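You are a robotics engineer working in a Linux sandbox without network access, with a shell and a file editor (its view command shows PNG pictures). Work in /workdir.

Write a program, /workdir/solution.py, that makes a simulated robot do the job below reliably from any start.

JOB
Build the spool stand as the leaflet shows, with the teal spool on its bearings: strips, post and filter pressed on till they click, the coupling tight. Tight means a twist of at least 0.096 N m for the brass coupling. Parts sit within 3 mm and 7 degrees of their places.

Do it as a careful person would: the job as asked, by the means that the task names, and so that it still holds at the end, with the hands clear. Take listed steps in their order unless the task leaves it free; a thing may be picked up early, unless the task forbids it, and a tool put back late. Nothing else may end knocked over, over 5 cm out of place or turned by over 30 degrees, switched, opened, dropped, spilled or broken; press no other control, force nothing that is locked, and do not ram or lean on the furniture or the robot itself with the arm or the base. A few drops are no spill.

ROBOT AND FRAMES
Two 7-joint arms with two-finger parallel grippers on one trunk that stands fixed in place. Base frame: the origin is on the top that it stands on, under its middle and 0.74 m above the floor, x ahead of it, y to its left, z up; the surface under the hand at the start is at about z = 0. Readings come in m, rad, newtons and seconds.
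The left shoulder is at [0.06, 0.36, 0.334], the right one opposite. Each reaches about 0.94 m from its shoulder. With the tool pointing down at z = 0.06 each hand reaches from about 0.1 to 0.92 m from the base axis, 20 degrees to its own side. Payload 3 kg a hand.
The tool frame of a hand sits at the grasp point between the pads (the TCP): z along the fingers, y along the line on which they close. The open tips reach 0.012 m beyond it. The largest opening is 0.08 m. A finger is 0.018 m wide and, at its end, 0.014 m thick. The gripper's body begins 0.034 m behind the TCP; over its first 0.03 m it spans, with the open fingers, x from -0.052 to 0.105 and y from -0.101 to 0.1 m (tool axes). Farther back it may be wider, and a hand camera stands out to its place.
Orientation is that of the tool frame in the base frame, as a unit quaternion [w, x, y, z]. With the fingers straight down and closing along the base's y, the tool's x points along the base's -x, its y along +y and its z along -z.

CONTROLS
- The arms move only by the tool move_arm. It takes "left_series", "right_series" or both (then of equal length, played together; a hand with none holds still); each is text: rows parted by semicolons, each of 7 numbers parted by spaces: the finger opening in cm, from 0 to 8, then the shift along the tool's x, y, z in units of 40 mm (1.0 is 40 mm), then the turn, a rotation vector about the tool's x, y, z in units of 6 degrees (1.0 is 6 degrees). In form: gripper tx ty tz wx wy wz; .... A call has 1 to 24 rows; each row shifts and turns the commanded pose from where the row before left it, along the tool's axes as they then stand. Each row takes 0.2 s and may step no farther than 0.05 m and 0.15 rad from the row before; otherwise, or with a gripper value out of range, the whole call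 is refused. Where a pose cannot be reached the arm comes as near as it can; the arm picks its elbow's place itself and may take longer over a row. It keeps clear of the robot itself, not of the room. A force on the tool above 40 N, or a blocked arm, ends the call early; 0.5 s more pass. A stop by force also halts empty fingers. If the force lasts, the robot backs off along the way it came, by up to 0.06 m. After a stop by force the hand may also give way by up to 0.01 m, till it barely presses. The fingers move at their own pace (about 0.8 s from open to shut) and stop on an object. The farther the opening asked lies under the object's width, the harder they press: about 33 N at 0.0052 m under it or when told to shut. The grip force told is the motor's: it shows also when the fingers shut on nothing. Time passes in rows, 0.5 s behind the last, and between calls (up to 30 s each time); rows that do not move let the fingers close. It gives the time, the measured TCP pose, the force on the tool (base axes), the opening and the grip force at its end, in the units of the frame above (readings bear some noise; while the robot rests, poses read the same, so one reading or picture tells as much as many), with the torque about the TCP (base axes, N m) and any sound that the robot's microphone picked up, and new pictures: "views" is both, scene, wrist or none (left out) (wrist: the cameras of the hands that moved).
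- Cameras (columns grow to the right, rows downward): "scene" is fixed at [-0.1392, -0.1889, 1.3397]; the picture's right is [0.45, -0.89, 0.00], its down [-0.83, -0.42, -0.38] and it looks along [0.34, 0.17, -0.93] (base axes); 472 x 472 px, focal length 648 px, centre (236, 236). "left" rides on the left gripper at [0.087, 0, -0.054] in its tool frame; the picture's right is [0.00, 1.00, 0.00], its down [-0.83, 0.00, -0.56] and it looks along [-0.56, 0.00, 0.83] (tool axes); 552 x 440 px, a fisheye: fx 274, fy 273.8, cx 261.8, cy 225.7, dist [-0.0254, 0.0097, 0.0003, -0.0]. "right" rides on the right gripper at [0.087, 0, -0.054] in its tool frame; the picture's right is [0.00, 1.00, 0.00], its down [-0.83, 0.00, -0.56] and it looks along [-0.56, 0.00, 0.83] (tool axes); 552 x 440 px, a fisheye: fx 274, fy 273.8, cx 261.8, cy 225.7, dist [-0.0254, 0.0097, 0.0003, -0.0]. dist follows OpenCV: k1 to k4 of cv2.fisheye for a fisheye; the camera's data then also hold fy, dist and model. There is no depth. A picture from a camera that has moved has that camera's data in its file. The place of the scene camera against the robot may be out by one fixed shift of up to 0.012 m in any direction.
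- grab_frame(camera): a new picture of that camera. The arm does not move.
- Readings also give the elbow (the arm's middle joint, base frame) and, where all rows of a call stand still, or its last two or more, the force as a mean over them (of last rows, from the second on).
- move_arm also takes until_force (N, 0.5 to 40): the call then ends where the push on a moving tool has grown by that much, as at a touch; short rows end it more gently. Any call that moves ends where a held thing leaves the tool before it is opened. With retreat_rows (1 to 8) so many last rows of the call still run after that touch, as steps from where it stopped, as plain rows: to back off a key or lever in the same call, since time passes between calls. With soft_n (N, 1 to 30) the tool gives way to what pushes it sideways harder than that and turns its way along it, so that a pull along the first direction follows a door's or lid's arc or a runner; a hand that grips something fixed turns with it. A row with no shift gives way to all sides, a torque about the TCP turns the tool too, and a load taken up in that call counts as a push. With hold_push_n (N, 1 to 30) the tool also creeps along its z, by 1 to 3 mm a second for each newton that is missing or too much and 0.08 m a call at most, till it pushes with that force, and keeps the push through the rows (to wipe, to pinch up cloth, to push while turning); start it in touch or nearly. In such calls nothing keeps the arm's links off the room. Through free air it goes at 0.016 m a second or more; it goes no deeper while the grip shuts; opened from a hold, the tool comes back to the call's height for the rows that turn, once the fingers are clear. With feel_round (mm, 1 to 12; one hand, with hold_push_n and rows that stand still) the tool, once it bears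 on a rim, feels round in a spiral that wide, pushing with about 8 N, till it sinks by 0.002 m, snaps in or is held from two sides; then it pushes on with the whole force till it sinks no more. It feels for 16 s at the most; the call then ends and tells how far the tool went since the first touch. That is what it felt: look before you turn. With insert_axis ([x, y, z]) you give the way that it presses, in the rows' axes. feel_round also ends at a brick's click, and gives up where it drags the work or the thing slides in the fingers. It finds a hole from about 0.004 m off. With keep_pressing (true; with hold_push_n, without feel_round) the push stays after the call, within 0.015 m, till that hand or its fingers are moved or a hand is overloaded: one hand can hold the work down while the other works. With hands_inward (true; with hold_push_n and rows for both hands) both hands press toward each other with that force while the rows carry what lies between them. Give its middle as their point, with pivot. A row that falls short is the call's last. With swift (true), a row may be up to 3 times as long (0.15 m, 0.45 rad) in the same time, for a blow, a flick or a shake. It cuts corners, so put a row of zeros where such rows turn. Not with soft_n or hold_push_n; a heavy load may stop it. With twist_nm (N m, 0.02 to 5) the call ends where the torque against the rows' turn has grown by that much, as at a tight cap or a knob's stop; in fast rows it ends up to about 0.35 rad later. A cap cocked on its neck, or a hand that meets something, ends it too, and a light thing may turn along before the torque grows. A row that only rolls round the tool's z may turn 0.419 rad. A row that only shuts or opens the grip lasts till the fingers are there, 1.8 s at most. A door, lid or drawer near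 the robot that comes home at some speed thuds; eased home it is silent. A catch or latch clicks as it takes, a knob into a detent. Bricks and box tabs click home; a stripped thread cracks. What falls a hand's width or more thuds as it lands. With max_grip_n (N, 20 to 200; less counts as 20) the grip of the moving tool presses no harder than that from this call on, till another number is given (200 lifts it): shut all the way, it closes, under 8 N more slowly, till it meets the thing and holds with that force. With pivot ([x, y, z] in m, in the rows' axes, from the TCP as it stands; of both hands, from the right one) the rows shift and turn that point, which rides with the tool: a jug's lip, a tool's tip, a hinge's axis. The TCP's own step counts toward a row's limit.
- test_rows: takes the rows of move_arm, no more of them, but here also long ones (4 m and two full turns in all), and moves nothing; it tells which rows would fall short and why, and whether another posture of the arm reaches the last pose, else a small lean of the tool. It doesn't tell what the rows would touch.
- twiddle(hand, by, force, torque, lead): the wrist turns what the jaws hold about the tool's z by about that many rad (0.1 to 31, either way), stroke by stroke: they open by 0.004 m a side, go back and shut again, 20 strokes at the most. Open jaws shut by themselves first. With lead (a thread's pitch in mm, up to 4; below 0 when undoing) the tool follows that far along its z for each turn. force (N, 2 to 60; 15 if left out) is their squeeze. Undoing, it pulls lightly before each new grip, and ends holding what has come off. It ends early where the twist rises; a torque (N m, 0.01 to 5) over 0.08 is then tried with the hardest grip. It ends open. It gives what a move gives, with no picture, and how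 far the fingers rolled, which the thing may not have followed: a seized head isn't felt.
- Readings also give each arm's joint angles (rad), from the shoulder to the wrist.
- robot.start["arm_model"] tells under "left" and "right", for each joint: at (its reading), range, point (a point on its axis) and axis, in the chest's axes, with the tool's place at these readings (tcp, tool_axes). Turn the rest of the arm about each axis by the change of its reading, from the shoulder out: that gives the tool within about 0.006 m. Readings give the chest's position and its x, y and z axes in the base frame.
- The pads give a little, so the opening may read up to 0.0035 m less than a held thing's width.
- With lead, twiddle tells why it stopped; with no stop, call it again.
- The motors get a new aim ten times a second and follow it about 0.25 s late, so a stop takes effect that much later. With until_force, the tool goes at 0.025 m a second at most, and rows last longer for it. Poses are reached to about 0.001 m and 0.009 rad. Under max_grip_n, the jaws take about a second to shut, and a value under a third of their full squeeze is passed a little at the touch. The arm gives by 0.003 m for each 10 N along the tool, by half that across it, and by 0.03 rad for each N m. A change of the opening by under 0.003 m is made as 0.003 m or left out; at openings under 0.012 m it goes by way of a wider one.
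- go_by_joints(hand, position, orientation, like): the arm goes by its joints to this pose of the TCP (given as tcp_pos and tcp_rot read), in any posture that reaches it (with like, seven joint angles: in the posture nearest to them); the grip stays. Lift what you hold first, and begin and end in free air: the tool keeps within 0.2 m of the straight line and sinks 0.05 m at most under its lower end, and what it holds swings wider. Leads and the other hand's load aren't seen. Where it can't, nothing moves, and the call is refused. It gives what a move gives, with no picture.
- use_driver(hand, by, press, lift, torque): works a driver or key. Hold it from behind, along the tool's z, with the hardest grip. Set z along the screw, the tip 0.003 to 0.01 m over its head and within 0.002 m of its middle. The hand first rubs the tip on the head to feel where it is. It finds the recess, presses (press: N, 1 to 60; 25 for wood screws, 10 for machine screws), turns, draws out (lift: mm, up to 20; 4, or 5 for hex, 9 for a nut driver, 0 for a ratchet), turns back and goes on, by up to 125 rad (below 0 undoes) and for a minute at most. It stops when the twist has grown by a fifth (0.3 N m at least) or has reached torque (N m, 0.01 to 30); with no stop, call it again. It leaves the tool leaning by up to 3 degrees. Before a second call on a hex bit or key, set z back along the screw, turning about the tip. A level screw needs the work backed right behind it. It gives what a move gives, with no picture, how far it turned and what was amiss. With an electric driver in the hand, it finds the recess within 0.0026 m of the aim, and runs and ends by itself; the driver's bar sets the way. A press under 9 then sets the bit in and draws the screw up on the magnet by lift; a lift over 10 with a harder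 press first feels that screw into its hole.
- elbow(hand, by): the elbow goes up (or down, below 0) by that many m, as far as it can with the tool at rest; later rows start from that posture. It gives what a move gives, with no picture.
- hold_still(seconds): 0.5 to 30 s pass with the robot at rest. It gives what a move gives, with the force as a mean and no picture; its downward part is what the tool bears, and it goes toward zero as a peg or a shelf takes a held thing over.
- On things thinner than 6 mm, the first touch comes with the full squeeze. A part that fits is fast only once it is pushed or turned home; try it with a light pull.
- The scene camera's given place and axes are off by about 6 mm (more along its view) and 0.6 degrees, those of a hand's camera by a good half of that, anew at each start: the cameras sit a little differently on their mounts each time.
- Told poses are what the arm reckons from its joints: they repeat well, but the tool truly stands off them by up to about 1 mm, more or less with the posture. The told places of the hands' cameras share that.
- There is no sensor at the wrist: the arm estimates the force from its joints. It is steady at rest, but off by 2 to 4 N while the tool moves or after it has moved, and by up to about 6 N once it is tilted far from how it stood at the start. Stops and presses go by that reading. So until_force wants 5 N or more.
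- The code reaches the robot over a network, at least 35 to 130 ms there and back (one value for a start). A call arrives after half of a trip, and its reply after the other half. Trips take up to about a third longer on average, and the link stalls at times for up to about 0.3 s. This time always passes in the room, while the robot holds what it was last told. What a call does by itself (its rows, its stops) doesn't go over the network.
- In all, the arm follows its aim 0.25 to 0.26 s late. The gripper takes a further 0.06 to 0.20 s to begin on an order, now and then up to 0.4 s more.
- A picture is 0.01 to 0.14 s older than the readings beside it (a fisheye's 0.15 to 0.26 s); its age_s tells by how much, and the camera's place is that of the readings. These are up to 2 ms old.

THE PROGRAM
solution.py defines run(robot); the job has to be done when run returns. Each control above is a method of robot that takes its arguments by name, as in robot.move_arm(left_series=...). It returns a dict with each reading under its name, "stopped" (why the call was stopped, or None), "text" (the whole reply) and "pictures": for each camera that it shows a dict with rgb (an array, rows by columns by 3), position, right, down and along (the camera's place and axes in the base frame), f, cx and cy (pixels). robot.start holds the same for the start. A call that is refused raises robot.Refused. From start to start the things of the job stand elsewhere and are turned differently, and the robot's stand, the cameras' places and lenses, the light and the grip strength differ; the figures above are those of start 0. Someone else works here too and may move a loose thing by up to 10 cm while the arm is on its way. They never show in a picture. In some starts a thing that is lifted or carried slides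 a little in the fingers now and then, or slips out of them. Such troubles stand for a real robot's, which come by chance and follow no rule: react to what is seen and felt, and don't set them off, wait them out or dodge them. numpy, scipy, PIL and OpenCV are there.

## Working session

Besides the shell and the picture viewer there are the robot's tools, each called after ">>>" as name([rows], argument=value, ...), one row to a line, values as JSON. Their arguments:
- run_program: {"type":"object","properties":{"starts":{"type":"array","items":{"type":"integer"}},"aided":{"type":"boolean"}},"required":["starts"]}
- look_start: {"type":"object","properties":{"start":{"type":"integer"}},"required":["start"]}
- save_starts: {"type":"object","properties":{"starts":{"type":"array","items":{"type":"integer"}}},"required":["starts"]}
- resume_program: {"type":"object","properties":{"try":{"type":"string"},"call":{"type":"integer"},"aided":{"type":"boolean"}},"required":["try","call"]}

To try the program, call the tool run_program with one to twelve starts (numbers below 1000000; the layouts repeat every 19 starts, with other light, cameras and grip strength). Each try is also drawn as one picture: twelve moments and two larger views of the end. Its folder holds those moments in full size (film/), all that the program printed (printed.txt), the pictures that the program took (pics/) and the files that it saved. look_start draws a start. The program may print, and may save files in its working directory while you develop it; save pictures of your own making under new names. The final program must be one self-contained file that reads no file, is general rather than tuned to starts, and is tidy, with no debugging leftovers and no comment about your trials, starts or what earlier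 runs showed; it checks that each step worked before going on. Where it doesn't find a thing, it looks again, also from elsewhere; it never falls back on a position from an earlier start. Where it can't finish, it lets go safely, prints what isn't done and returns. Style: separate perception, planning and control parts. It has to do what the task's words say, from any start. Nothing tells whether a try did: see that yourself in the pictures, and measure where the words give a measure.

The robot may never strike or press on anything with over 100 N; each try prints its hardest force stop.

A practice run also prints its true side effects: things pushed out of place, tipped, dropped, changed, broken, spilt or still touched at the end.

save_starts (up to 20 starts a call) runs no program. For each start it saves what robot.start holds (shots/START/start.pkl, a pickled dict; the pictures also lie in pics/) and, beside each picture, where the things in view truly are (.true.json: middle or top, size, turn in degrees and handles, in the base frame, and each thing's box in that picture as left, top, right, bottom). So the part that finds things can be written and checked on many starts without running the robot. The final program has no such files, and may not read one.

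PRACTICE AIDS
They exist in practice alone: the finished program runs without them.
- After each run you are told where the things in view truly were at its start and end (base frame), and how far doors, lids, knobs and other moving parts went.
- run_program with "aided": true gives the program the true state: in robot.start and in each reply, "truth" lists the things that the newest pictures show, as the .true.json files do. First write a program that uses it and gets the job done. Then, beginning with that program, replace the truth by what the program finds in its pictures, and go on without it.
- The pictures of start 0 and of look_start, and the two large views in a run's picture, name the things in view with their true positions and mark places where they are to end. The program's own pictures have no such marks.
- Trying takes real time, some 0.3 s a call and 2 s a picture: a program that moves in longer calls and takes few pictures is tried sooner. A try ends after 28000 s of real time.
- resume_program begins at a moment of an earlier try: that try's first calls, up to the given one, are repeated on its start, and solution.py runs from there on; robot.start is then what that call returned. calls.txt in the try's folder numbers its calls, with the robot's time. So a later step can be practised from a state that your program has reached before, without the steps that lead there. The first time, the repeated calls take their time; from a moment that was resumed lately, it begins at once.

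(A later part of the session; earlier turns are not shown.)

```bash
cd /workdir; cat dev/src/20_fit.py dev/src/25_find.py
```

```text
# ======================================================================================
# Perception: fitting shapes to pictures
# ======================================================================================

MIN_CONTRAST = 0.06     # the least step of a key that counts as an edge, in units of the table's brightness
BRIGHTNESS_KEYS = [COLOURS.index("white"), COLOURS.index("black")]
# For each colour: its hue, how far the hue may differ, and the least saturation.
HUES = {"blue": (-134, 16, 0.33), "yellow": (46, 10, 0.42), "pink": (-9, 12, 0.35), "brass": (41, 13, 0.33),
        "red": (4, 16, 0.14), "teal": (175, 16, 0.3), "orange": (30, 10, 0.3)}


class Guess:
    """A pose that a fit may shift, and turn about its pivot; the spread (mm and degrees, in its carrier's axes) tells how readily."""

    def __init__(self, pose, spread, pivot=(0, 0, 0)):
        self.pose, self.prior, self.pivot = pose, pose, pivot
        self.spread = np.maximum(np.repeat(spread, 6 // len(spread)) * np.repeat([MM, DEG], 3), 1e-7)

    def offset(self):
        return np.r_[apply(self.pose - self.prior, self.pivot), rotvec(self.pose[:3, :3] @ self.prior[:3, :3].T)]

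    def change(self, step):
        pivot = apply(self.pose, self.pivot)
        self.pose = shift(*pivot + step[:3]) @ turn(*step[3:]) @ shift(*-pivot) @ self.pose


def chained(chain):
    """The poses in the base frame of guesses that each ride on the one before."""
    return list(itertools.accumulate((guess.pose for guess in chain), np.matmul))


class Body:
    """A thing with its place: on the table (no carrier), on another body, or in the hand of that side."""

    def __init__(self, shape, pose, spread=(0, 0), carrier=None):
        self.shape, self.carrier, self.place = shape, carrier, Guess(pose, spread)

    def chain(self, tools):
        if isinstance(self.carrier, Body):
            return self.carrier.chain(tools) + [self.place]
        return ([tools[self.carrier]] if self.carrier else []) + [self.place]

    def belongs_to(self, other):
        """Whether this is the other body or rides on it."""
        return self is other or isinstance(self.carrier, Body) and self.carrier.belongs_to(other)

    def pose(self, tools=None):
        return chained(self.chain(tools))[-1]

    def middle(self, tools=None):
        return apply(self.pose(tools), self.shape.middle)

    def doubt(self, *spread):
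        """Frees the place for the next fit."""
        self.place = Guess(self.place.pose, spread)
        return self


class View:
    """A picture of a hand's camera, with the places of both hands at that moment."""

    def __init__(self, picture, side, lens, tools, openings):
        self.side, self.lens, self.tools, self.openings = side, lens, tools, openings
        self.centre = np.array([picture["cx"], picture["cy"]])
        self.focal = np.array([picture["f"], picture["fy"]])
        self.distortion = np.r_[picture["dist"][::-1], 1]
        self.image = self.balanced(picture["rgb"])
        self.size = np.array(self.image.shape[1::-1])
        self.keyed = {}
        red, green, blue = cv2.GaussianBlur(self.image, (0, 0), 0.8).transpose(2, 0, 1)
        top, least = np.max([red, green, blue], 0), np.min([red, green, blue], 0)
        self.hue = np.degrees(np.arctan2(np.sqrt(3) * (green - blue), 2 * red - green - blue))
        self.saturation, self.brightness = (top - least) / (top + 0.15), (red + green + blue) / 3

    @staticmethod
    def balanced(rgb):
        """The picture scaled so that its commonest grey, the table's, is one in each colour."""
        image = np.asarray(rgb, np.float32)
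        sample = cv2.blur(image, (5, 5))[20:340:6, 70:-70:6].reshape(-1, 3) + 1
        tint = sample / sample.mean(1, keepdims=True)
        grey = np.ones(3)
        for width in (0.3, 0.15, 0.08):
            grey = np.median(tint[np.argsort(np.abs(tint - grey).max(1))[:int(len(tint) * (0.3 + width))]], 0)
        return image / (grey * np.median(sample.mean(1))).astype(np.float32)

    def steadied(self, *spread):
        """A copy whose fits leave this view alone; the spread tells how far its own camera may give."""
        twin = copy.copy(self)
        twin.tools = {side: Guess(tool.pose, (0, 0)) for side, tool in self.tools.items()}
        twin.lens = Guess(self.lens.pose, spread or (0, 0))
        return twin

    def key(self, colour):
        if colour not in self.keyed:
            self.keyed[colour] = self.image @ np.array(KEYS[colour], np.float32)
        return self.keyed[colour]

    def masks(self, colour):
        """The pixels of that colour, by one or more thresholds."""
        if colour == "white":
            return [(self.brightness > level) & (self.saturation < 0.3) for level in (1.15, 1.35, 1.6)]
        hue, width, saturation = HUES[colour]
        return [(np.abs((self.hue - hue + 180) % 360 - 180) < width) & (self.saturation > saturation)]

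    @property
    def chain(self):
        return [self.tools[self.side], self.lens]

    @property
    def camera(self):
        return self.tools[self.side].pose @ self.lens.pose

    def project(self, points):
        local = apply(inverse(self.camera), points)
        radius = np.hypot(local[..., 0], local[..., 1]) + 1e-12
        angle = np.arctan2(radius, local[..., 2])
        bent = angle * np.polyval(self.distortion, np.minimum(angle, 1.5) ** 2)
        return self.centre + self.focal * local[..., :2] * (bent / radius)[..., None]

    def on_level(self, pixels, height):
        """Where the rays through the pixels meet the level plane at that height."""
        flat = (pixels - self.centre) / self.focal
        bent = angle = np.linalg.norm(flat, axis=-1, keepdims=True)
        for _ in range(3):
            angle = bent / np.polyval(self.distortion, angle ** 2)
        rays = np.concatenate([unit(flat) * np.sin(angle), np.cos(angle)], -1) @ self.camera[:3, :3].T
        eye = self.camera[:3, 3]
        return eye + rays * (height - eye[2]) / np.minimum(rays[..., 2:], -1e-3)

    def shows(self, points):
        """Which points lie in the picture and are not hidden by a hand."""
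        pixels = self.project(points)
        inside = ((pixels > 4) & (pixels < self.size - 5)).all(1) & (np.linalg.norm(pixels - self.centre, axis=1) < 268)
        for side, tool in self.tools.items():
            boxes = finger_shadows(self.openings[side]) + (GRIPPER.grown(1.5 * MM) if side == self.side else PALM + WRIST)
            inside[inside] = ~boxes.moved(tool.pose).hide(self.camera[:3, 3], points[inside])
        return inside

    def sample(self, image, pixels):
        pixels = pixels.astype(np.float32)
        return cv2.remap(image, pixels[..., 0], pixels[..., 1], cv2.INTER_CUBIC, borderMode=cv2.BORDER_REPLICATE)


class Edges:
    """The edge points of one body that should show in one view, and where the picture has them."""

    def __init__(self, view, body, scene, reach):
        """scene: all bodies that may hide it or stand behind it; reach: how far to search, in pixels."""
        self.view, self.body = view, body
        shape, pose, eye = body.shape, body.pose(view.tools), view.camera[:3, 3]
        index, outward = shape.edges_seen_from(apply(inverse(pose), eye))
        points, outward = apply(pose, shape.points[index]), outward @ pose[:3, :3].T
        pixel = np.linalg.norm(points - eye, axis=1, keepdims=True) / view.focal[0]
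        beside = points + outward * pixel * 2.5
        keep = view.shows(points - outward * pixel * 1.5)
        keep[keep] = view.shows(beside[keep])
        for other in scene if keep.any() else ():
            kept = index[keep]
            local = inverse(other.pose(view.tools))
            own_eye = apply(local, eye)
            behind = other.shape.hits(own_eye, apply(local, beside[keep]))
            if other is body:
                alike = ~shape.is_mark[kept, None] & (np.array(shape.piece_colours) >= 0)
                spoilt = other.shape.hits(own_eye, shape.points[kept]).min(1) < 0.995
            else:
                spoilt = np.minimum(behind + 0.08, other.shape.hits(own_eye, apply(local, (2 * points - beside)[keep]))).min(1) < 1
                alike = (other.shape.piece_colours == shape.colours[kept, None]) | np.isin(shape.colours[kept, None], BRIGHTNESS_KEYS)
            keep[keep] = ~(spoilt | (alike & np.isfinite(behind)).any(1))
        self.index, points, outward = index[keep], points[keep], outward[keep]
        if not keep.any():
            return
        pixels = view.project(points)
        along = unit(view.project(points + 1e-4 * shape.tangents[self.index] @ pose[:3, :3].T) - pixels)
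        normals = along[:, ::-1] * (1, -1)
        self.normals = normals * np.sign((normals * (view.project(points + 1e-4 * outward) - pixels)).sum(1))[:, None]
        offsets, self.contrast = self.search(pixels, along, reach)
        self.found = pixels + self.normals * offsets[:, None]

    def search(self, pixels, along, reach):
        """Along each normal, the place where the colour's key falls most steeply, and by how much it falls."""
        steps = np.arange(-reach - 3, reach + 3.01, 0.5)
        profiles = np.zeros((len(pixels), len(steps)))
        colours = self.body.shape.colours[self.index]
        for colour in np.unique(colours):
            rows = colours == colour
            lines = pixels[rows, None] + self.normals[rows, None] * steps[:, None]
            image = self.view.key(COLOURS[colour])
            profiles[rows] = np.mean([self.view.sample(image, lines + s * along[rows, None]) for s in (-1, 0, 1)], 0)
        slopes = -ndimage.gaussian_filter1d(profiles, 1.6, axis=1, order=1, mode="nearest") * 6
        peaks = (slopes >= np.roll(slopes, 1, 1)) & (slopes > np.roll(slopes, -1, 1)) & (np.abs(steps) <= reach + 0.5)
        best = np.argmax(peaks * slopes * np.exp(-0.7 * (steps / reach) ** 2), 1).clip(1, len(steps) - 2)
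        rows = np.arange(len(best))
        before, at, after = (slopes[rows, best + k] for k in (-1, 0, 1))
        offsets = steps[best] + 0.25 * np.clip((after - before) / (2 * at - before - after + 1e-9), -1, 1)
        return offsets, at * peaks[rows, best]

    def points(self):
        return apply(self.body.pose(self.view.tools), self.body.shape.points[self.index])

    def errors(self):
        return ((self.found - self.view.project(self.points())) * self.normals).sum(1)

    def agreeing(self):
        return (np.abs(self.errors()) < 1.0) & (self.contrast > MIN_CONTRAST)

    def slopes(self):
        """For each guess on which the points' places in the picture hang, how they follow it along their normals."""
        points = self.points()
        moved = self.view.project(points[:, None] + 1e-5 * np.eye(3)) - self.view.project(points)[:, None]
        gradient = (moved * self.normals[:, None]).sum(2) / 1e-5
        for chain, sign in ((self.body.chain(self.view.tools), 1), (self.view.chain, -1)):
            for guess, pose in zip(chain, chained(chain)):
                axes = pose[:3, :3] @ guess.pose[:3, :3].T
                yield guess, sign * np.hstack([gradient @ axes, np.cross(points - apply(pose, guess.pivot), gradient) @ axes])


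def fit(views, bodies, others=(), reaches=(9, 5, 2.5, 2)):
    """Adjusts the bodies, the hands and the lenses till the edges match; gives the edges of the last round."""
    scene = list(bodies) + [body for body in others if body not in bodies]
    for reach in reaches:
        edges = [Edges(view, body, scene, reach) for view in views for body in bodies]
        edges = [e for e in edges if len(e.index)]
        guesses = list({id(g): g for e in edges for g in e.body.chain(e.view.tools) + e.view.chain}.values())
        columns = {id(guess): slice(6 * k, 6 * k + 6) for k, guess in enumerate(guesses)}
        for scale in np.array([0.5, 0.3, 0.2]) * reach if edges else ():
            spread = np.concatenate([guess.spread for guess in guesses])
            normal, pull = np.eye(len(spread)), -np.concatenate([guess.offset() for guess in guesses]) / spread
            for e in edges:
                errors, jacobian = e.errors(), np.zeros((len(e.index), len(spread)))
                for guess, slopes in e.slopes():
                    jacobian[:, columns[id(guess)]] += slopes * guess.spread
                weights = np.clip(e.contrast / (3 * MIN_CONTRAST) - 0.25, 0, 1) / (1 + (errors / scale) ** 2) ** 2
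                weights = weights / max(0.8, 0.4 * reach) ** 2
                normal += jacobian.T @ (jacobian * weights[:, None])
                pull += jacobian.T @ (weights * errors)
            change = np.linalg.solve(normal, pull) * spread
            for guess in guesses:
                guess.change(change[columns[id(guess)]])
    return edges


def agreement(edges, body, least=12):
    """The share of the edge points of the body and its riders that the pictures bear out."""
    marks = np.concatenate([e.agreeing() for e in edges if e.body.belongs_to(body)] + [np.zeros(0)])
    return marks.sum() / max(len(marks), least)


def in_sight(edges, body, least=16):
    return sum(len(e.index) for e in edges if e.body.belongs_to(body)) >= least


def track(views, bodies, others, spreads):
    """Like fit; but a body of the spreads that is not borne out is sought farther off, within its spread."""
    edges = fit(views, bodies, others)
    for body, spread in spreads.items():
        before, place, group = agreement(edges, body), body.place, [one for one in bodies if one.belongs_to(body)]
        if before < 0.7:
            body.place = Guess(place.prior, spread)
            fit([view.steadied() for view in views], group, others, (36, 24, 16, 10, 6, 3))
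            if agreement(fit([view.steadied(0.7, 0.1) for view in views], group, others, (3, 2)), body) < before + 0.05:
                body.place = place
            edges = fit(views, bodies, others)
    return edges


# ======================================================================================
# Perception: finding things
# ======================================================================================

LYING = (6, 6, 0.5, 0.1, 0.1, 8)                # the spread of a thing on the table
RESTING = (0.7, 0.7, 0.4, 0.05, 0.05, 0.4)      # of one that has just been seen from nearly the same place
NUDGED = (15, 15, 0.5, 0.1, 0.1, 10)            # and of one that has been pushed


def blobs(view, kind, rest):
    """Patches of the kind's colour and size: for each, its points on the level of the part's upper half."""
    corners = apply(rest, kind.shape.corners)
    size = np.ptp(corners, axis=0)
    height = corners[:, 2].min() + 0.7 * size[2]
    for mask in view.masks(kind.colour):
        count, labels, stats, _ = cv2.connectedComponentsWithStats(cv2.morphologyEx(mask.astype(np.uint8), cv2.MORPH_CLOSE, np.ones((3, 3))))
        for label in np.nonzero(stats[1:, cv2.CC_STAT_AREA] >= 20)[0] + 1:
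            x, y, width, depth, area = stats[label]
            pixels = np.argwhere(labels[y:y + depth, x:x + width] == label)[::1 + area // 600, ::-1] + (x, y)
            points = view.on_level(pixels, height)
            if np.linalg.norm(points.mean(0)[:2] - view.camera[:2, 3]) > 1.3 * (view.camera[2, 3] - height):
                continue
            _, sides, _ = cv2.minAreaRect(points[:, :2].astype(np.float32))
            slack = 0.6 * size[2] + 6 * MM
            if all(0.55 * wanted < seen < 1.15 * wanted + slack for seen, wanted in zip(sorted(sides), sorted(size[:2]))):
                yield points


def covered(view, body, points):
    """The share of the points that lie, as the camera sees them, on the body."""
    local = inverse(body.pose(view.tools))
    return np.isfinite(body.shape.hits(apply(local, view.camera[:3, 3]), apply(local, points)).min(1)).mean()


def poses_on_blob(kind, rest, points):
    """First guesses of how a part lies whose patch has these points."""
    centre, sides, angle = cv2.minAreaRect(points[:, :2].astype(np.float32))
    yaw = angle * DEG + (sides[1] > sides[0]) * np.pi / 2
    size = np.ptp(apply(rest, kind.shape.corners), axis=0)
    turns = 1 if kind.name == "bearing" else 2 if size[0] > 1.8 * size[1] and kind.name != "spool" else 8
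    return [shift(*centre) @ turn(z=yaw + k * 2 * np.pi / turns) @ rest for k in range(turns)]


def find(kind, views, others=(), rests=None):
    """The parts of this kind that lie in view, as (score, body), the likeliest first."""
    steady = [view.steadied() for view in views]
    found = []
    for rest in rests or kind.rests[:1]:
        patches = [(view, points) for view in steady for points in blobs(view, kind, rest)]
        tried = []
        for view, points in sorted(patches, key=lambda p: np.linalg.norm(p[1].mean(0) - p[0].camera[:3, 3])):
            if sum(np.linalg.norm(points.mean(0) - middle) < 0.6 * kind.shape.radius for middle in tried) >= 2:
                continue
            tried.append(points.mean(0))
            span = kind.shape.radius / np.linalg.norm(points.mean(0) - view.camera[:3, 3]) * view.focal[0]
            trials = []
            for pose in poses_on_blob(kind, rest, points):
                body = Body(kind.shape, pose, (10, 10, 0.5, 0.1, 0.1, 20))
                edges = fit([view], [body], others, np.clip(span * np.array([0.3, 0.2, 0.1, 0.03]), 2, 16))
                trials.append((agreement(edges, body) + covered(view, body, points), body))
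            trials = [body for score, body in sorted(trials, key=lambda trial: -trial[0]) if score > 1.3]
            other_way_round = [body for body in trials if apart(body.pose(), trials[0].pose())[1] > 2.6]
            for body in trials[:1] + other_way_round[:1]:
                edges = fit([view.steadied(3, 0.4) for view in views], [body], others, (4, 2.5, 2))
                found.append((agreement(edges, body) + covered(view, body, points) / 2 - 0.5, body))
    best = []
    for score, body in sorted(found, key=lambda item: -item[0]):
        if all(np.linalg.norm(body.middle() - other.middle()) > 0.02 + 0.15 * kind.shape.radius for _, other in best):
            best.append((score, body.doubt(*LYING)))
    return best


def turn_round(views, body, others):
    """Turns a lying body end for end if the views bear that out much better; tells whether they do."""
    views, middle = [view.steadied() for view in views], body.middle()
    twin = Body(body.shape, shift(*middle) @ turn(z=np.pi) @ shift(*-middle) @ body.pose(), NUDGED)
    edges = fit(views, [twin], [other for other in others if other is not body], (36, 24, 16, 10, 6, 3, 2))
    better = agreement(edges, twin) > agreement(fit(views, [body], others, (2,)), body) + 0.12
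    if better:
        body.place = twin.doubt(*LYING).place
    return better


def label_side(views, spool):
    """Whether the spool's label is on the face towards which its axis points (1) or on the other (-1)."""
    best, side = 0, 1
    for view, face in itertools.product(views, (1, -1)):
        points = apply(spool.pose(), layers(ring(36), 28 * face, ring(44), 28 * face, ring(52), 28 * face) * MM)
        facing = face * unit(view.camera[:3, 3] - spool.middle()) @ spool.pose()[:3, 2] * view.shows(points).mean() ** 4
        if facing > best:
            bright = view.sample(view.brightness, view.project(points)[None]) > 0.6
            best, side = facing, face if bright.mean() > 0.06 else -face
    return side


def find_table_edges(views):
    """The y of the table's left edge and the x of its far edge, from the orange band; None where it is not seen."""
    points = []
    for view in views:
        mask = view.masks("orange")[0].astype(np.uint8)
        thin = mask & ~cv2.dilate(cv2.morphologyEx(mask, cv2.MORPH_OPEN, np.ones((9, 9))), np.ones((5, 5)))
        points.append(view.on_level(np.argwhere(thin)[:, ::-1], 0)[:, :2])
    points = np.vstack(points)
    edges = []
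    for axis, least in ((1, 0.42), (0, 0.6)):
        kept = points[(points[:, axis] > least) & (np.abs(points) < 1.3).all(1)]
        places = np.arange(least, 1.3, 0.004)
        lengths = [len(np.unique((kept[np.abs(kept[:, axis] - place) < 0.008, 1 - axis] / 0.01).round())) for place in places]
        near = kept[np.abs(kept[:, axis] - places[np.argmax(lengths)]) < 0.012, axis]
        edges.append(np.median(near) if max(lengths) >= 12 else None)
    return edges


def find_leaflet(views, far_edge, beside):
    """The leaning leaflet that stands before the far edge, within 0.25 m of that y; as (score, body)."""
    attitude = turn(z=-np.pi / 2) @ turn(x=LEAFLET_SLOPE)
    places = np.array([(x, y, 0) for x in far_edge - np.arange(0.17, 0.28, 0.006) for y in beside + np.arange(-0.25, 0.25, 0.008)])
    low = LEAFLET.points[:, 1] < 0.15
    points = apply(attitude, LEAFLET.points[low]) + places[:, None]
    outward = 0.008 * LEAFLET.others[low] @ attitude[:3, :3].T
    scores = np.zeros(len(places))
    for view in views:
        inner, outer = (view.sample(view.key("white") + 2 * view.key("brass"), view.project(points + s * outward)) for s in (-1, 1))
        scores += (np.clip(inner - outer, -0.2, 0.4) * view.shows(points.reshape(-1, 3)).reshape(inner.shape)).sum(1)
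    body = Body(LEAFLET, shift(*places[np.argmax(scores)]) @ attitude, (10, 10, 0.5, 0.1, 0.1, 4))
    return agreement(fit([view.steadied(2, 0.3) for view in views], [body], (), (10, 6, 4, 2)), body), body
```

```bash
cd /workdir; cat dev/src/30_cell.py dev/src/45_grasps.py
```

```text
# ======================================================================================
# What is known of the room and the things in it
# ======================================================================================

TABLE = Boxes.spans((-400, 1200, -1500, 1500, -100, 0))
CAMERA_POLE = Boxes.spans((-60, 48, -48, 48, 0, 70), (-150, 55, -45, 45, 70, 130), (-250, 20, -120, 45, 130, 1300))


CHOCK = Boxes.spans((-54, 54, -84, -61, -38, 38))       # in the spool's axes
HOLDER = Boxes.spans((-22, 22, -22, 22, -14.5, -4))     # what stays of the holder under a bearing, in its axes

# How far seated parts may be off their places, and the point about which a frame leans in its slot.
PLAY = {"frame": (0.2, 0.25, 0.2, 0.25, 1.5, 0.3), "bearing": (0.1, 0.1, 1.5, 1, 1, 0), "post": (0.2, 0.3),
        "coupling": (0.2, 0.2, 0.6, 0.3, 0.3, 8)}
FRAME_FOOT = np.array([0, -30, PLATE / 2]) * MM


class Part(Body):
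    """A body of the kit; while a hand holds it, with its grasp, and with the pick and the pose that it was taken from."""

    def __init__(self, kind, pose):
        super().__init__(kind.shape, pose, LYING)
        self.kind, self.name, self.grasp, self.origin = kind, kind.name, None, None

    def hand_to(self, carrier, pose, *spread):
        self.carrier, self.place = carrier, Guess(pose, spread)

    def boxes(self):
        return self.shape.boxes.moved(self.pose())


class Cell:
    """The fixed obstacles and the parts."""

    def __init__(self, hands):
        """Till the survey has told more, only the air between and above the hands counts as free."""
        self.left_edge = max(hands["left"][1, 3] + 0.125, 0.49)
        self.far_edge = max(hand[0, 3] for hand in hands.values()) + 0.07
        self.fixtures = Boxes.spans((100, 1200, -1500, 1500, 0, 190))
        self.stands = Boxes()   # the chock and the holder
        self.parts = []
        self.fitted = {}        # the part of each step that is on its seat
        self.done = set()       # the steps whose part is also fast, as far as it has to be
        self.hints = []         # places near which lost parts may be
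        self.workplace = None   # the pose of the base that was last found good for the work

    @property
    def base(self):
        return self.of_kind("base")[0]

    def with_parts(self, parts):
        """A cell like this one with only those parts in it."""
        twin = copy.copy(self)
        twin.parts, twin.fitted = parts, {step: part for step, part in self.fitted.items() if part in parts}
        return twin

    def movables(self):
        """The parts that may be moved out of the way."""
        return [part for part in self.lying() if part.name != "spool" and part.pose()[2, 3] < 12 * MM]

    def enter(self, kind, pose):
        part = Part(kind, pose)
        self.parts.append(part)
        if kind.name == "spool" or kind.name == "bearing" and pose[2, 3] > 0.01:
            self.stands = self.stands + (CHOCK if kind.name == "spool" else HOLDER).moved(pose)
        return part

    def seat(self, part, seat, spin=UPRIGHT):
        pivot = FRAME_FOOT * (part.name == "frame")
        part.carrier, part.place = seat.carrier, Guess(seat.pose @ spin, PLAY.get(part.name, (0, 0)), pivot)
        self.fitted[seat.step] = part

    def lose(self, part, near):
        """Forgets a part that is not where it was thought to be, and all that sat on it."""
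        for other in [other for other in self.parts if other.carrier is part]:
            self.lose(other, near)
        self.parts.remove(part)
        self.fitted = {step: other for step, other in self.fitted.items() if other is not part}
        self.done &= set(self.fitted)
        self.hints.append(np.array([near[0], near[1], 0]))

    def missing(self):
        return [kind for kind in KINDS.values() if len(self.of_kind(kind.name)) < kind.count]

    def of_kind(self, name):
        return [part for part in self.parts if part.name == name]

    def held_by(self, side):
        return next((part for part in self.parts if part.carrier == side), None)

    def carried(self):
        return self.held_by("left") or self.held_by("right")

    def lying(self, *names):
        """The parts on the table: all but the base, or those with these names."""
        return [part for part in self.parts if part.carrier is None and (part.name in names if names else part.name != "base")]

    def standing(self):
        return [part for part in self.parts if part.carrier not in SIDES]

    def landmarks(self):
        """The parts that are fast on the base and tell its place well."""
        return [part for step, part in self.fitted.items() if step in self.done and part.name in ("frame", "bearing", "post")]

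    def rails(self):
        """The frames in the base with what sits on them."""
        return [part for part in self.fitted.values() if part.name in ("frame", "bearing", "strip")]

    def room(self):
        walls = Boxes.spans((-400, 1200, self.left_edge / MM + 5, 2000, 0, 1500), (self.far_edge / MM + 5, 2000, -1500, 1500, 0, 1500))
        return CAMERA_POLE + walls + self.fixtures + self.stands

    def obstacles(self, without=(), table=TABLE):
        return sum((part.boxes() for part in self.standing() if part not in without), table + self.room())

    def is_open_table(self, body):
        """Whether a body lies on the table, clear of the fixtures and of the other parts."""
        middle = body.middle()
        others = [part for part in self.standing() if part.name != "base" or middle[2] < BASE_TOP * MM]
        boxes = sum((part.boxes() for part in others), self.fixtures + CAMERA_POLE)
        return -0.1 < middle[0] < self.far_edge and middle[1] < self.left_edge and boxes.distances(middle[None]).min() > 3 * MM


def furnish(cell, views, far_views):
    """Enters the walls, the leaflet, the base and the spool into the cell."""
    left_edge, far_edge = find_table_edges(views + far_views)
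    bases, spools = (find(KINDS[name], views) for name in ("base", "spool"))
    if None in (left_edge, far_edge) or not bases or bases[0][0] < 0.6 or not spools or spools[0][0] < 0.5:
        raise Trouble("the table's edges, the base or the spool are not in sight")
    base, spool = bases[0][1], spools[0][1]
    score, leaflet = find_leaflet(views, far_edge, base.middle()[1])
    if score < 0.4:
        raise Trouble("the leaflet is not in sight")
    # To the right of the spool lie the things of another job, with a leaflet of their own.
    corner = apply(leaflet.pose(), (0.21, 0, 0))
    other_leaflet = Boxes.spans((0, 900, 0, 324, -200, 2)).moved(shift(*corner) @ turn(z=-np.pi / 2) @ turn(x=LEAFLET_SLOPE))
    other_things = Boxes.spans((250, 600, -1200, spool.middle()[1] / MM - 75, 0, 45))
    cell.left_edge, cell.far_edge = left_edge, far_edge
    cell.fixtures = LEAFLET.boxes.moved(leaflet.pose()) + other_leaflet + other_things
    cell.enter(KINDS["base"], base.pose())
    cell.enter(KINDS["spool"], label_first(views, spool))


def label_first(views, spool):
    """The spool's pose with its axis towards its label."""
    return spool.pose() @ turn(y=np.pi * (label_side(views, spool) < 0))


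def find_loose(cell, kind, views, rests=None):
    """Enters the missing parts of this kind that the views show on the open table."""
    for score, body in find(kind, views, cell.standing(), rests):
        if score > 0.3 and kind in cell.missing() and cell.is_open_table(body):
            cell.enter(kind, label_first(views, body) if kind.name == "spool" else body.pose())


def seek_on_seat(cell, views, part):
    """Seeks a part on its seat and on the way there; gives the agreement (None if it is hidden) and how it stands off the seat."""
    seated, found = part.place, []
    for height in np.array([0, 4, 8, 12]) * MM:
        part.place = Guess(shift(z=height) @ seated.prior, (2, 3))
        edges = fit(views, [part], cell.parts)
        part.place.prior = seated.prior
        found += [(agreement(edges, part) - 10 * height, part.place.offset())] * in_sight(edges, part)
        if not found or found[-1][0] > 0.7:
            break
    part.place = seated
    return max(found, key=lambda one: one[0], default=(None, np.zeros(6)))


def revise(cell, views):
    """Brings the cell up to date by the views: the base's place, the parts that are gone, and those that turn up."""
    views, base = [view.steadied(0.7, 0.1) for view in views], cell.base.doubt(*LYING)
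    edges = track(views, [base, *cell.landmarks()], cell.parts, {base: NUDGED})
    if in_sight(edges, base, 100) and agreement(edges, base) < 0.5:
        for score, body in find(KINDS["base"], views)[:1]:
            base.place = body.place if score > 0.5 else base.place
    covered = [part for step, part in cell.fitted.items() if step[0] == "bearing" and ("strip", step[1]) in cell.fitted]
    for part in [part for part in cell.standing() if part not in [base, *covered]]:
        near = [view for view in views if np.linalg.norm(view.camera[:3, 3] - part.middle()) < 0.36]
        if part.carrier is None:
            edges = fit(near, [part.doubt(*LYING)], cell.parts, (5, 3, 2))
            gone = in_sight(edges, part, 24) and agreement(edges, part) < 0.4
        else:
            score, _ = seek_on_seat(cell, near, part)
            gone = score is not None and score < 0.2
        if gone and part in cell.parts:
            cell.lose(part, part.middle())
    for kind in cell.missing():
        find_loose(cell, kind, views, kind.rests)


# ======================================================================================
# Planning: grasps and seats
# ======================================================================================

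X, Y, Z = np.eye(3)


class Grasp:
    """Where the tool is in a part's own frame, how wide the part is there, and how far the fingers open for it."""

    def __init__(self, tip, approach, camera, width, tilt=0.0, spare=8.0):
        """tip: the deepest point of the finger tips, in mm. A tilt above zero, in degrees, raises the camera."""
        raised = 9 * MM * abs(np.sin(tilt * DEG))
        square = from_axes(np.cross(approach, camera), approach, np.multiply(tip, MM))
        self.pose = square @ shift(z=-raised) @ turn(y=tilt * DEG) @ shift(z=-TIP)
        self.width, self.opening, self.tilt, self.camera = width * MM, min(width + spare, 80) * MM, tilt, camera

    def hand(self, opening):
        return (PALM + WRIST + finger_boxes(opening)).moved(self.pose)


def either_way(tip, approach, camera, width, skew=0, tilts=(0, 20, -20, -28, 45)):
    """The grasp with the camera on either side, at several tilts, and turned about the approach by up to skew degrees."""
    grasps = []
    for s, tilt, angle in itertools.product((1, -1), tilts, np.arange(-skew, skew + 1, 12) * DEG):
        across = (width + 20 * abs(np.sin(angle))) / np.cos(angle)
        grasps.append(Grasp(tip, approach, apply(turn(*approach * angle), s * camera), width, tilt, across - width + 8))
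    return grasps


def spins(count):
    return [turn(z=2 * np.pi * k / count) for k in range(count)]


class Handling:
    """The grasps of a kind of part, and the turns that leave it the same.

    A hold is one with which it can be fitted, and a pick one from which the other hand can take it with a hold.
    A spare grasp only serves to lift it to another place, and a slide to move it there on the table.
    """

    def __init__(self, symmetries, holds, picks=(), spares=(), slides=()):
        self.symmetries, self.holds = symmetries, holds
        self.picks, self.spares, self.slides = list(picks), list(spares), list(slides)


def room_between(pick, hold, tool=None, slack=0.0):
    """The room between the bodies of two hands on one part; none if their fingers meet. tool: where the pick truly is."""
    giver = pick.hand(pick.opening).moved(np.eye(4) if tool is None else tool @ inverse(pick.pose))
    gaps = giver.gaps(hold.hand(hold.opening))
    room = min(gaps[:-4].min(), gaps[:, :-4].min())
    return room if gaps.min() + slack > 1.5 * MM and room + slack > 6 * MM else 0


STROKE = np.pi / 3      # by how much the coupling is turned at a time
STRIP_PITCH = 6.5       # by how many degrees a strip is held up at one end while its other end goes on

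HANDLING = {
    "base": Handling([UPRIGHT], [], slides=[Grasp((0, 91.2, 6.5), -Z, s * X, 9.6, tilt, 6) for s in (1, -1) for tilt in (0, 12, -12)]),
    "frame": Handling([UPRIGHT], [Grasp((0, 1, 4), -Y, s * X, 8, tilt, 7) for s in (1, -1) for tilt in (0, 15, -15)],
                      [Grasp((0, -9.5, 9.5), -Z, -Y, 28, tilt) for tilt in (-10, -20, -30)],
                      either_way((0, -9.5, 9.5), -Z, Y, 28, 24) + either_way((0, -10.75, 1.2), -Z, X, 48.5)),
    "bearing": Handling(spins(12), [Grasp((0, -10, -4.8), -Y, -Z, 22, tilt, 6) for tilt in (-20, -30)],
                        [Grasp((0, 0, -2.7), -Z, s * X, 22, tilt, 6) for s in (1, -1) for tilt in (0, -12, -24)],
                        either_way((0, 0, -2.7), -Z, X, 22, tilts=(20, 35))),
    "strip": Handling(spins(2), [Grasp((end * 42, 6.5, 4.5), -Y, s * end * X, 9, -s * (lean + STRIP_PITCH), 7)
                                 for end in (1, -1) for s in (1, -1) for lean in (0, 12, 24)],
                      [Grasp((s * x, 0, 1.2), -Z, s * X, 28, tilt) for s in (1, -1) for x in (0, 30) for tilt in (0, -15, -28)],
                      [grasp for x in (0, 30) for grasp in either_way((x, 0, 1.2), -Z, X, 28, tilts=(0, 20, 35))],
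                      [Grasp((0, 0, 9), -Z, Y, 0, tilt, 50) for tilt in (0, -15, 15)]),
    "post": Handling(spins(2), [Grasp((0, 0, 52), -Z, s * X, 20, tilt) for s in (1, -1) for tilt in (0, 15)],
                     [Grasp((0, -7, 24), -Y, -Z, 26, tilt) for tilt in (0, -15, -28)],
                     [grasp for z in (20, 48) for grasp in either_way((0, -7, z), -Y, Z, 26, 36)]),
    "coupling": Handling(spins(6), [Grasp((0, 0, 6.5), -Z, X, 18)],
                         [Grasp((0, -7, -4), -Y, -Z, 20.8, tilt) for tilt in (-10, -20)],
                         either_way((0, -7, 7), -Y, Z, 20.8, 24) + either_way((0, -7, 11.5), -Y, X, 23, 12)),
    "filter": Handling(spins(12), [Grasp((0, 0, 12), -Z, X, 22)],
                       [Grasp((0, -8, 0), -Y, -Z, 22, tilt) for tilt in (-10, -20)],
                       either_way((0, -8, 11), -Y, Z, 22, 24) + either_way((0, -8, 14), -Y, X, 28, 12)),
    "spool": Handling([UPRIGHT], [Grasp((0, 46, 0), -Y, s * X, 56, tilt, 16) for s in (1, -1) for tilt in (0, 20)]),
}


def strip_end(hold):
    """The end of the strip at which a hold is."""
    return np.sign(hold.pose[0, 3])


def pinches(end):
    """Grasps, in a frame's axes, that take frame and strip together over the pin at that end."""
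    grasps = []
    for s, lean in itertools.product((1, -1), (20, 30, 42, 52)):
        grasps.append(Grasp((0, 0, 0), -Y, s * end * X, 27, -s * lean, 14))
        grasps[-1].pose = shift(end * 43 * MM, 2 * MM, 15 * MM) @ pose_of(grasps[-1].pose[:3, :3]) @ shift(z=-3 * MM)
    return grasps


def over_strip(hold, height, out):
    """The tool, in a frame's axes, over the end of the strip that was held; height of its tips and place across in mm."""
    end = strip_end(hold)
    tilt = np.sign(hold.tilt) * max(abs(hold.tilt), 12)
    return Grasp((end * 38, height, out), -Y, hold.camera, 27, tilt).pose


class Seat:
    """Where a part belongs on its carrier, and the way there: offsets in the carrier's axes, in mm, the farthest first."""

    def __init__(self, step, carrier, pose, *way):
        self.step, self.name, self.carrier, self.pose, self.way = step, step[0], carrier, pose, np.array(way) * MM

    def at(self, offset=(0, 0, 0)):
        """The part's pose in the base frame when it stands off its place by that much."""
        return self.carrier.pose() @ shift(*offset) @ self.pose


# The leaflet's steps: the kind of part, and where there are several, the side of the base and the end of the frame.
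STEPS = ([("frame", side) for side in (1, -1)] + [("bearing", side, end) for side in (1, -1) for end in (1, -1)]
         + [("strip", side) for side in (1, -1)] + [("post",), ("coupling",), ("filter",), ("spool",)])


def seat_of(cell, step):
    """The seat of a step whose carrier is in place."""
    name, side, end = (*step, 0, 0)[:3]
    if name == "frame":
        attitude = turn(z=np.pi * (side < 0)) @ from_axes(Z, X, ((SLOT_X - PLATE / 2) * MM, 0, PIN_HEIGHT * MM))
        return Seat(step, cell.base, shift(y=SLOT_Y * MM) @ attitude, (0, 0, 70), (0, 0, 0))
    if name == "bearing":
        pose = shift(end * PIN_X * MM, 0, 13 * MM) @ turn(y=np.pi)
        return Seat(step, cell.fitted["frame", side], pose, (0, 50, 19), (0, 0, 19), (0, 0, 0))
    if name == "strip":
        return Seat(step, cell.fitted["frame", side], shift(z=RIB_TOP * MM), (0, 55, 14), (0, 0, 12), (0, 0, 6))
    if name == "post":
        return Seat(step, cell.base, shift(0, SOCKET_Y * MM, 3.5 * MM), (0, 0, 65), (0, 0, 0))
    if name == "coupling":
        return Seat(step, cell.fitted["post",], shift(z=POST_TOP * MM), (0, 0, 50), (0, 0, 0))
    if name == "filter":
        return Seat(step, cell.fitted["coupling",], shift(z=16 * MM), (0, 0, 45), (0, 0, 0))
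    return Seat(step, cell.base, shift(0, SLOT_Y * MM, 117 * MM) @ from_axes(Z, X), (0, 0, 55), (0, 0, 0))


def pitched(hold):
    """The turn of a strip about its far hole that lifts the end which is held."""
    end = strip_end(hold)
    return shift(-end * PIN_X * MM) @ turn(z=end * STRIP_PITCH * DEG) @ shift(end * PIN_X * MM)
```

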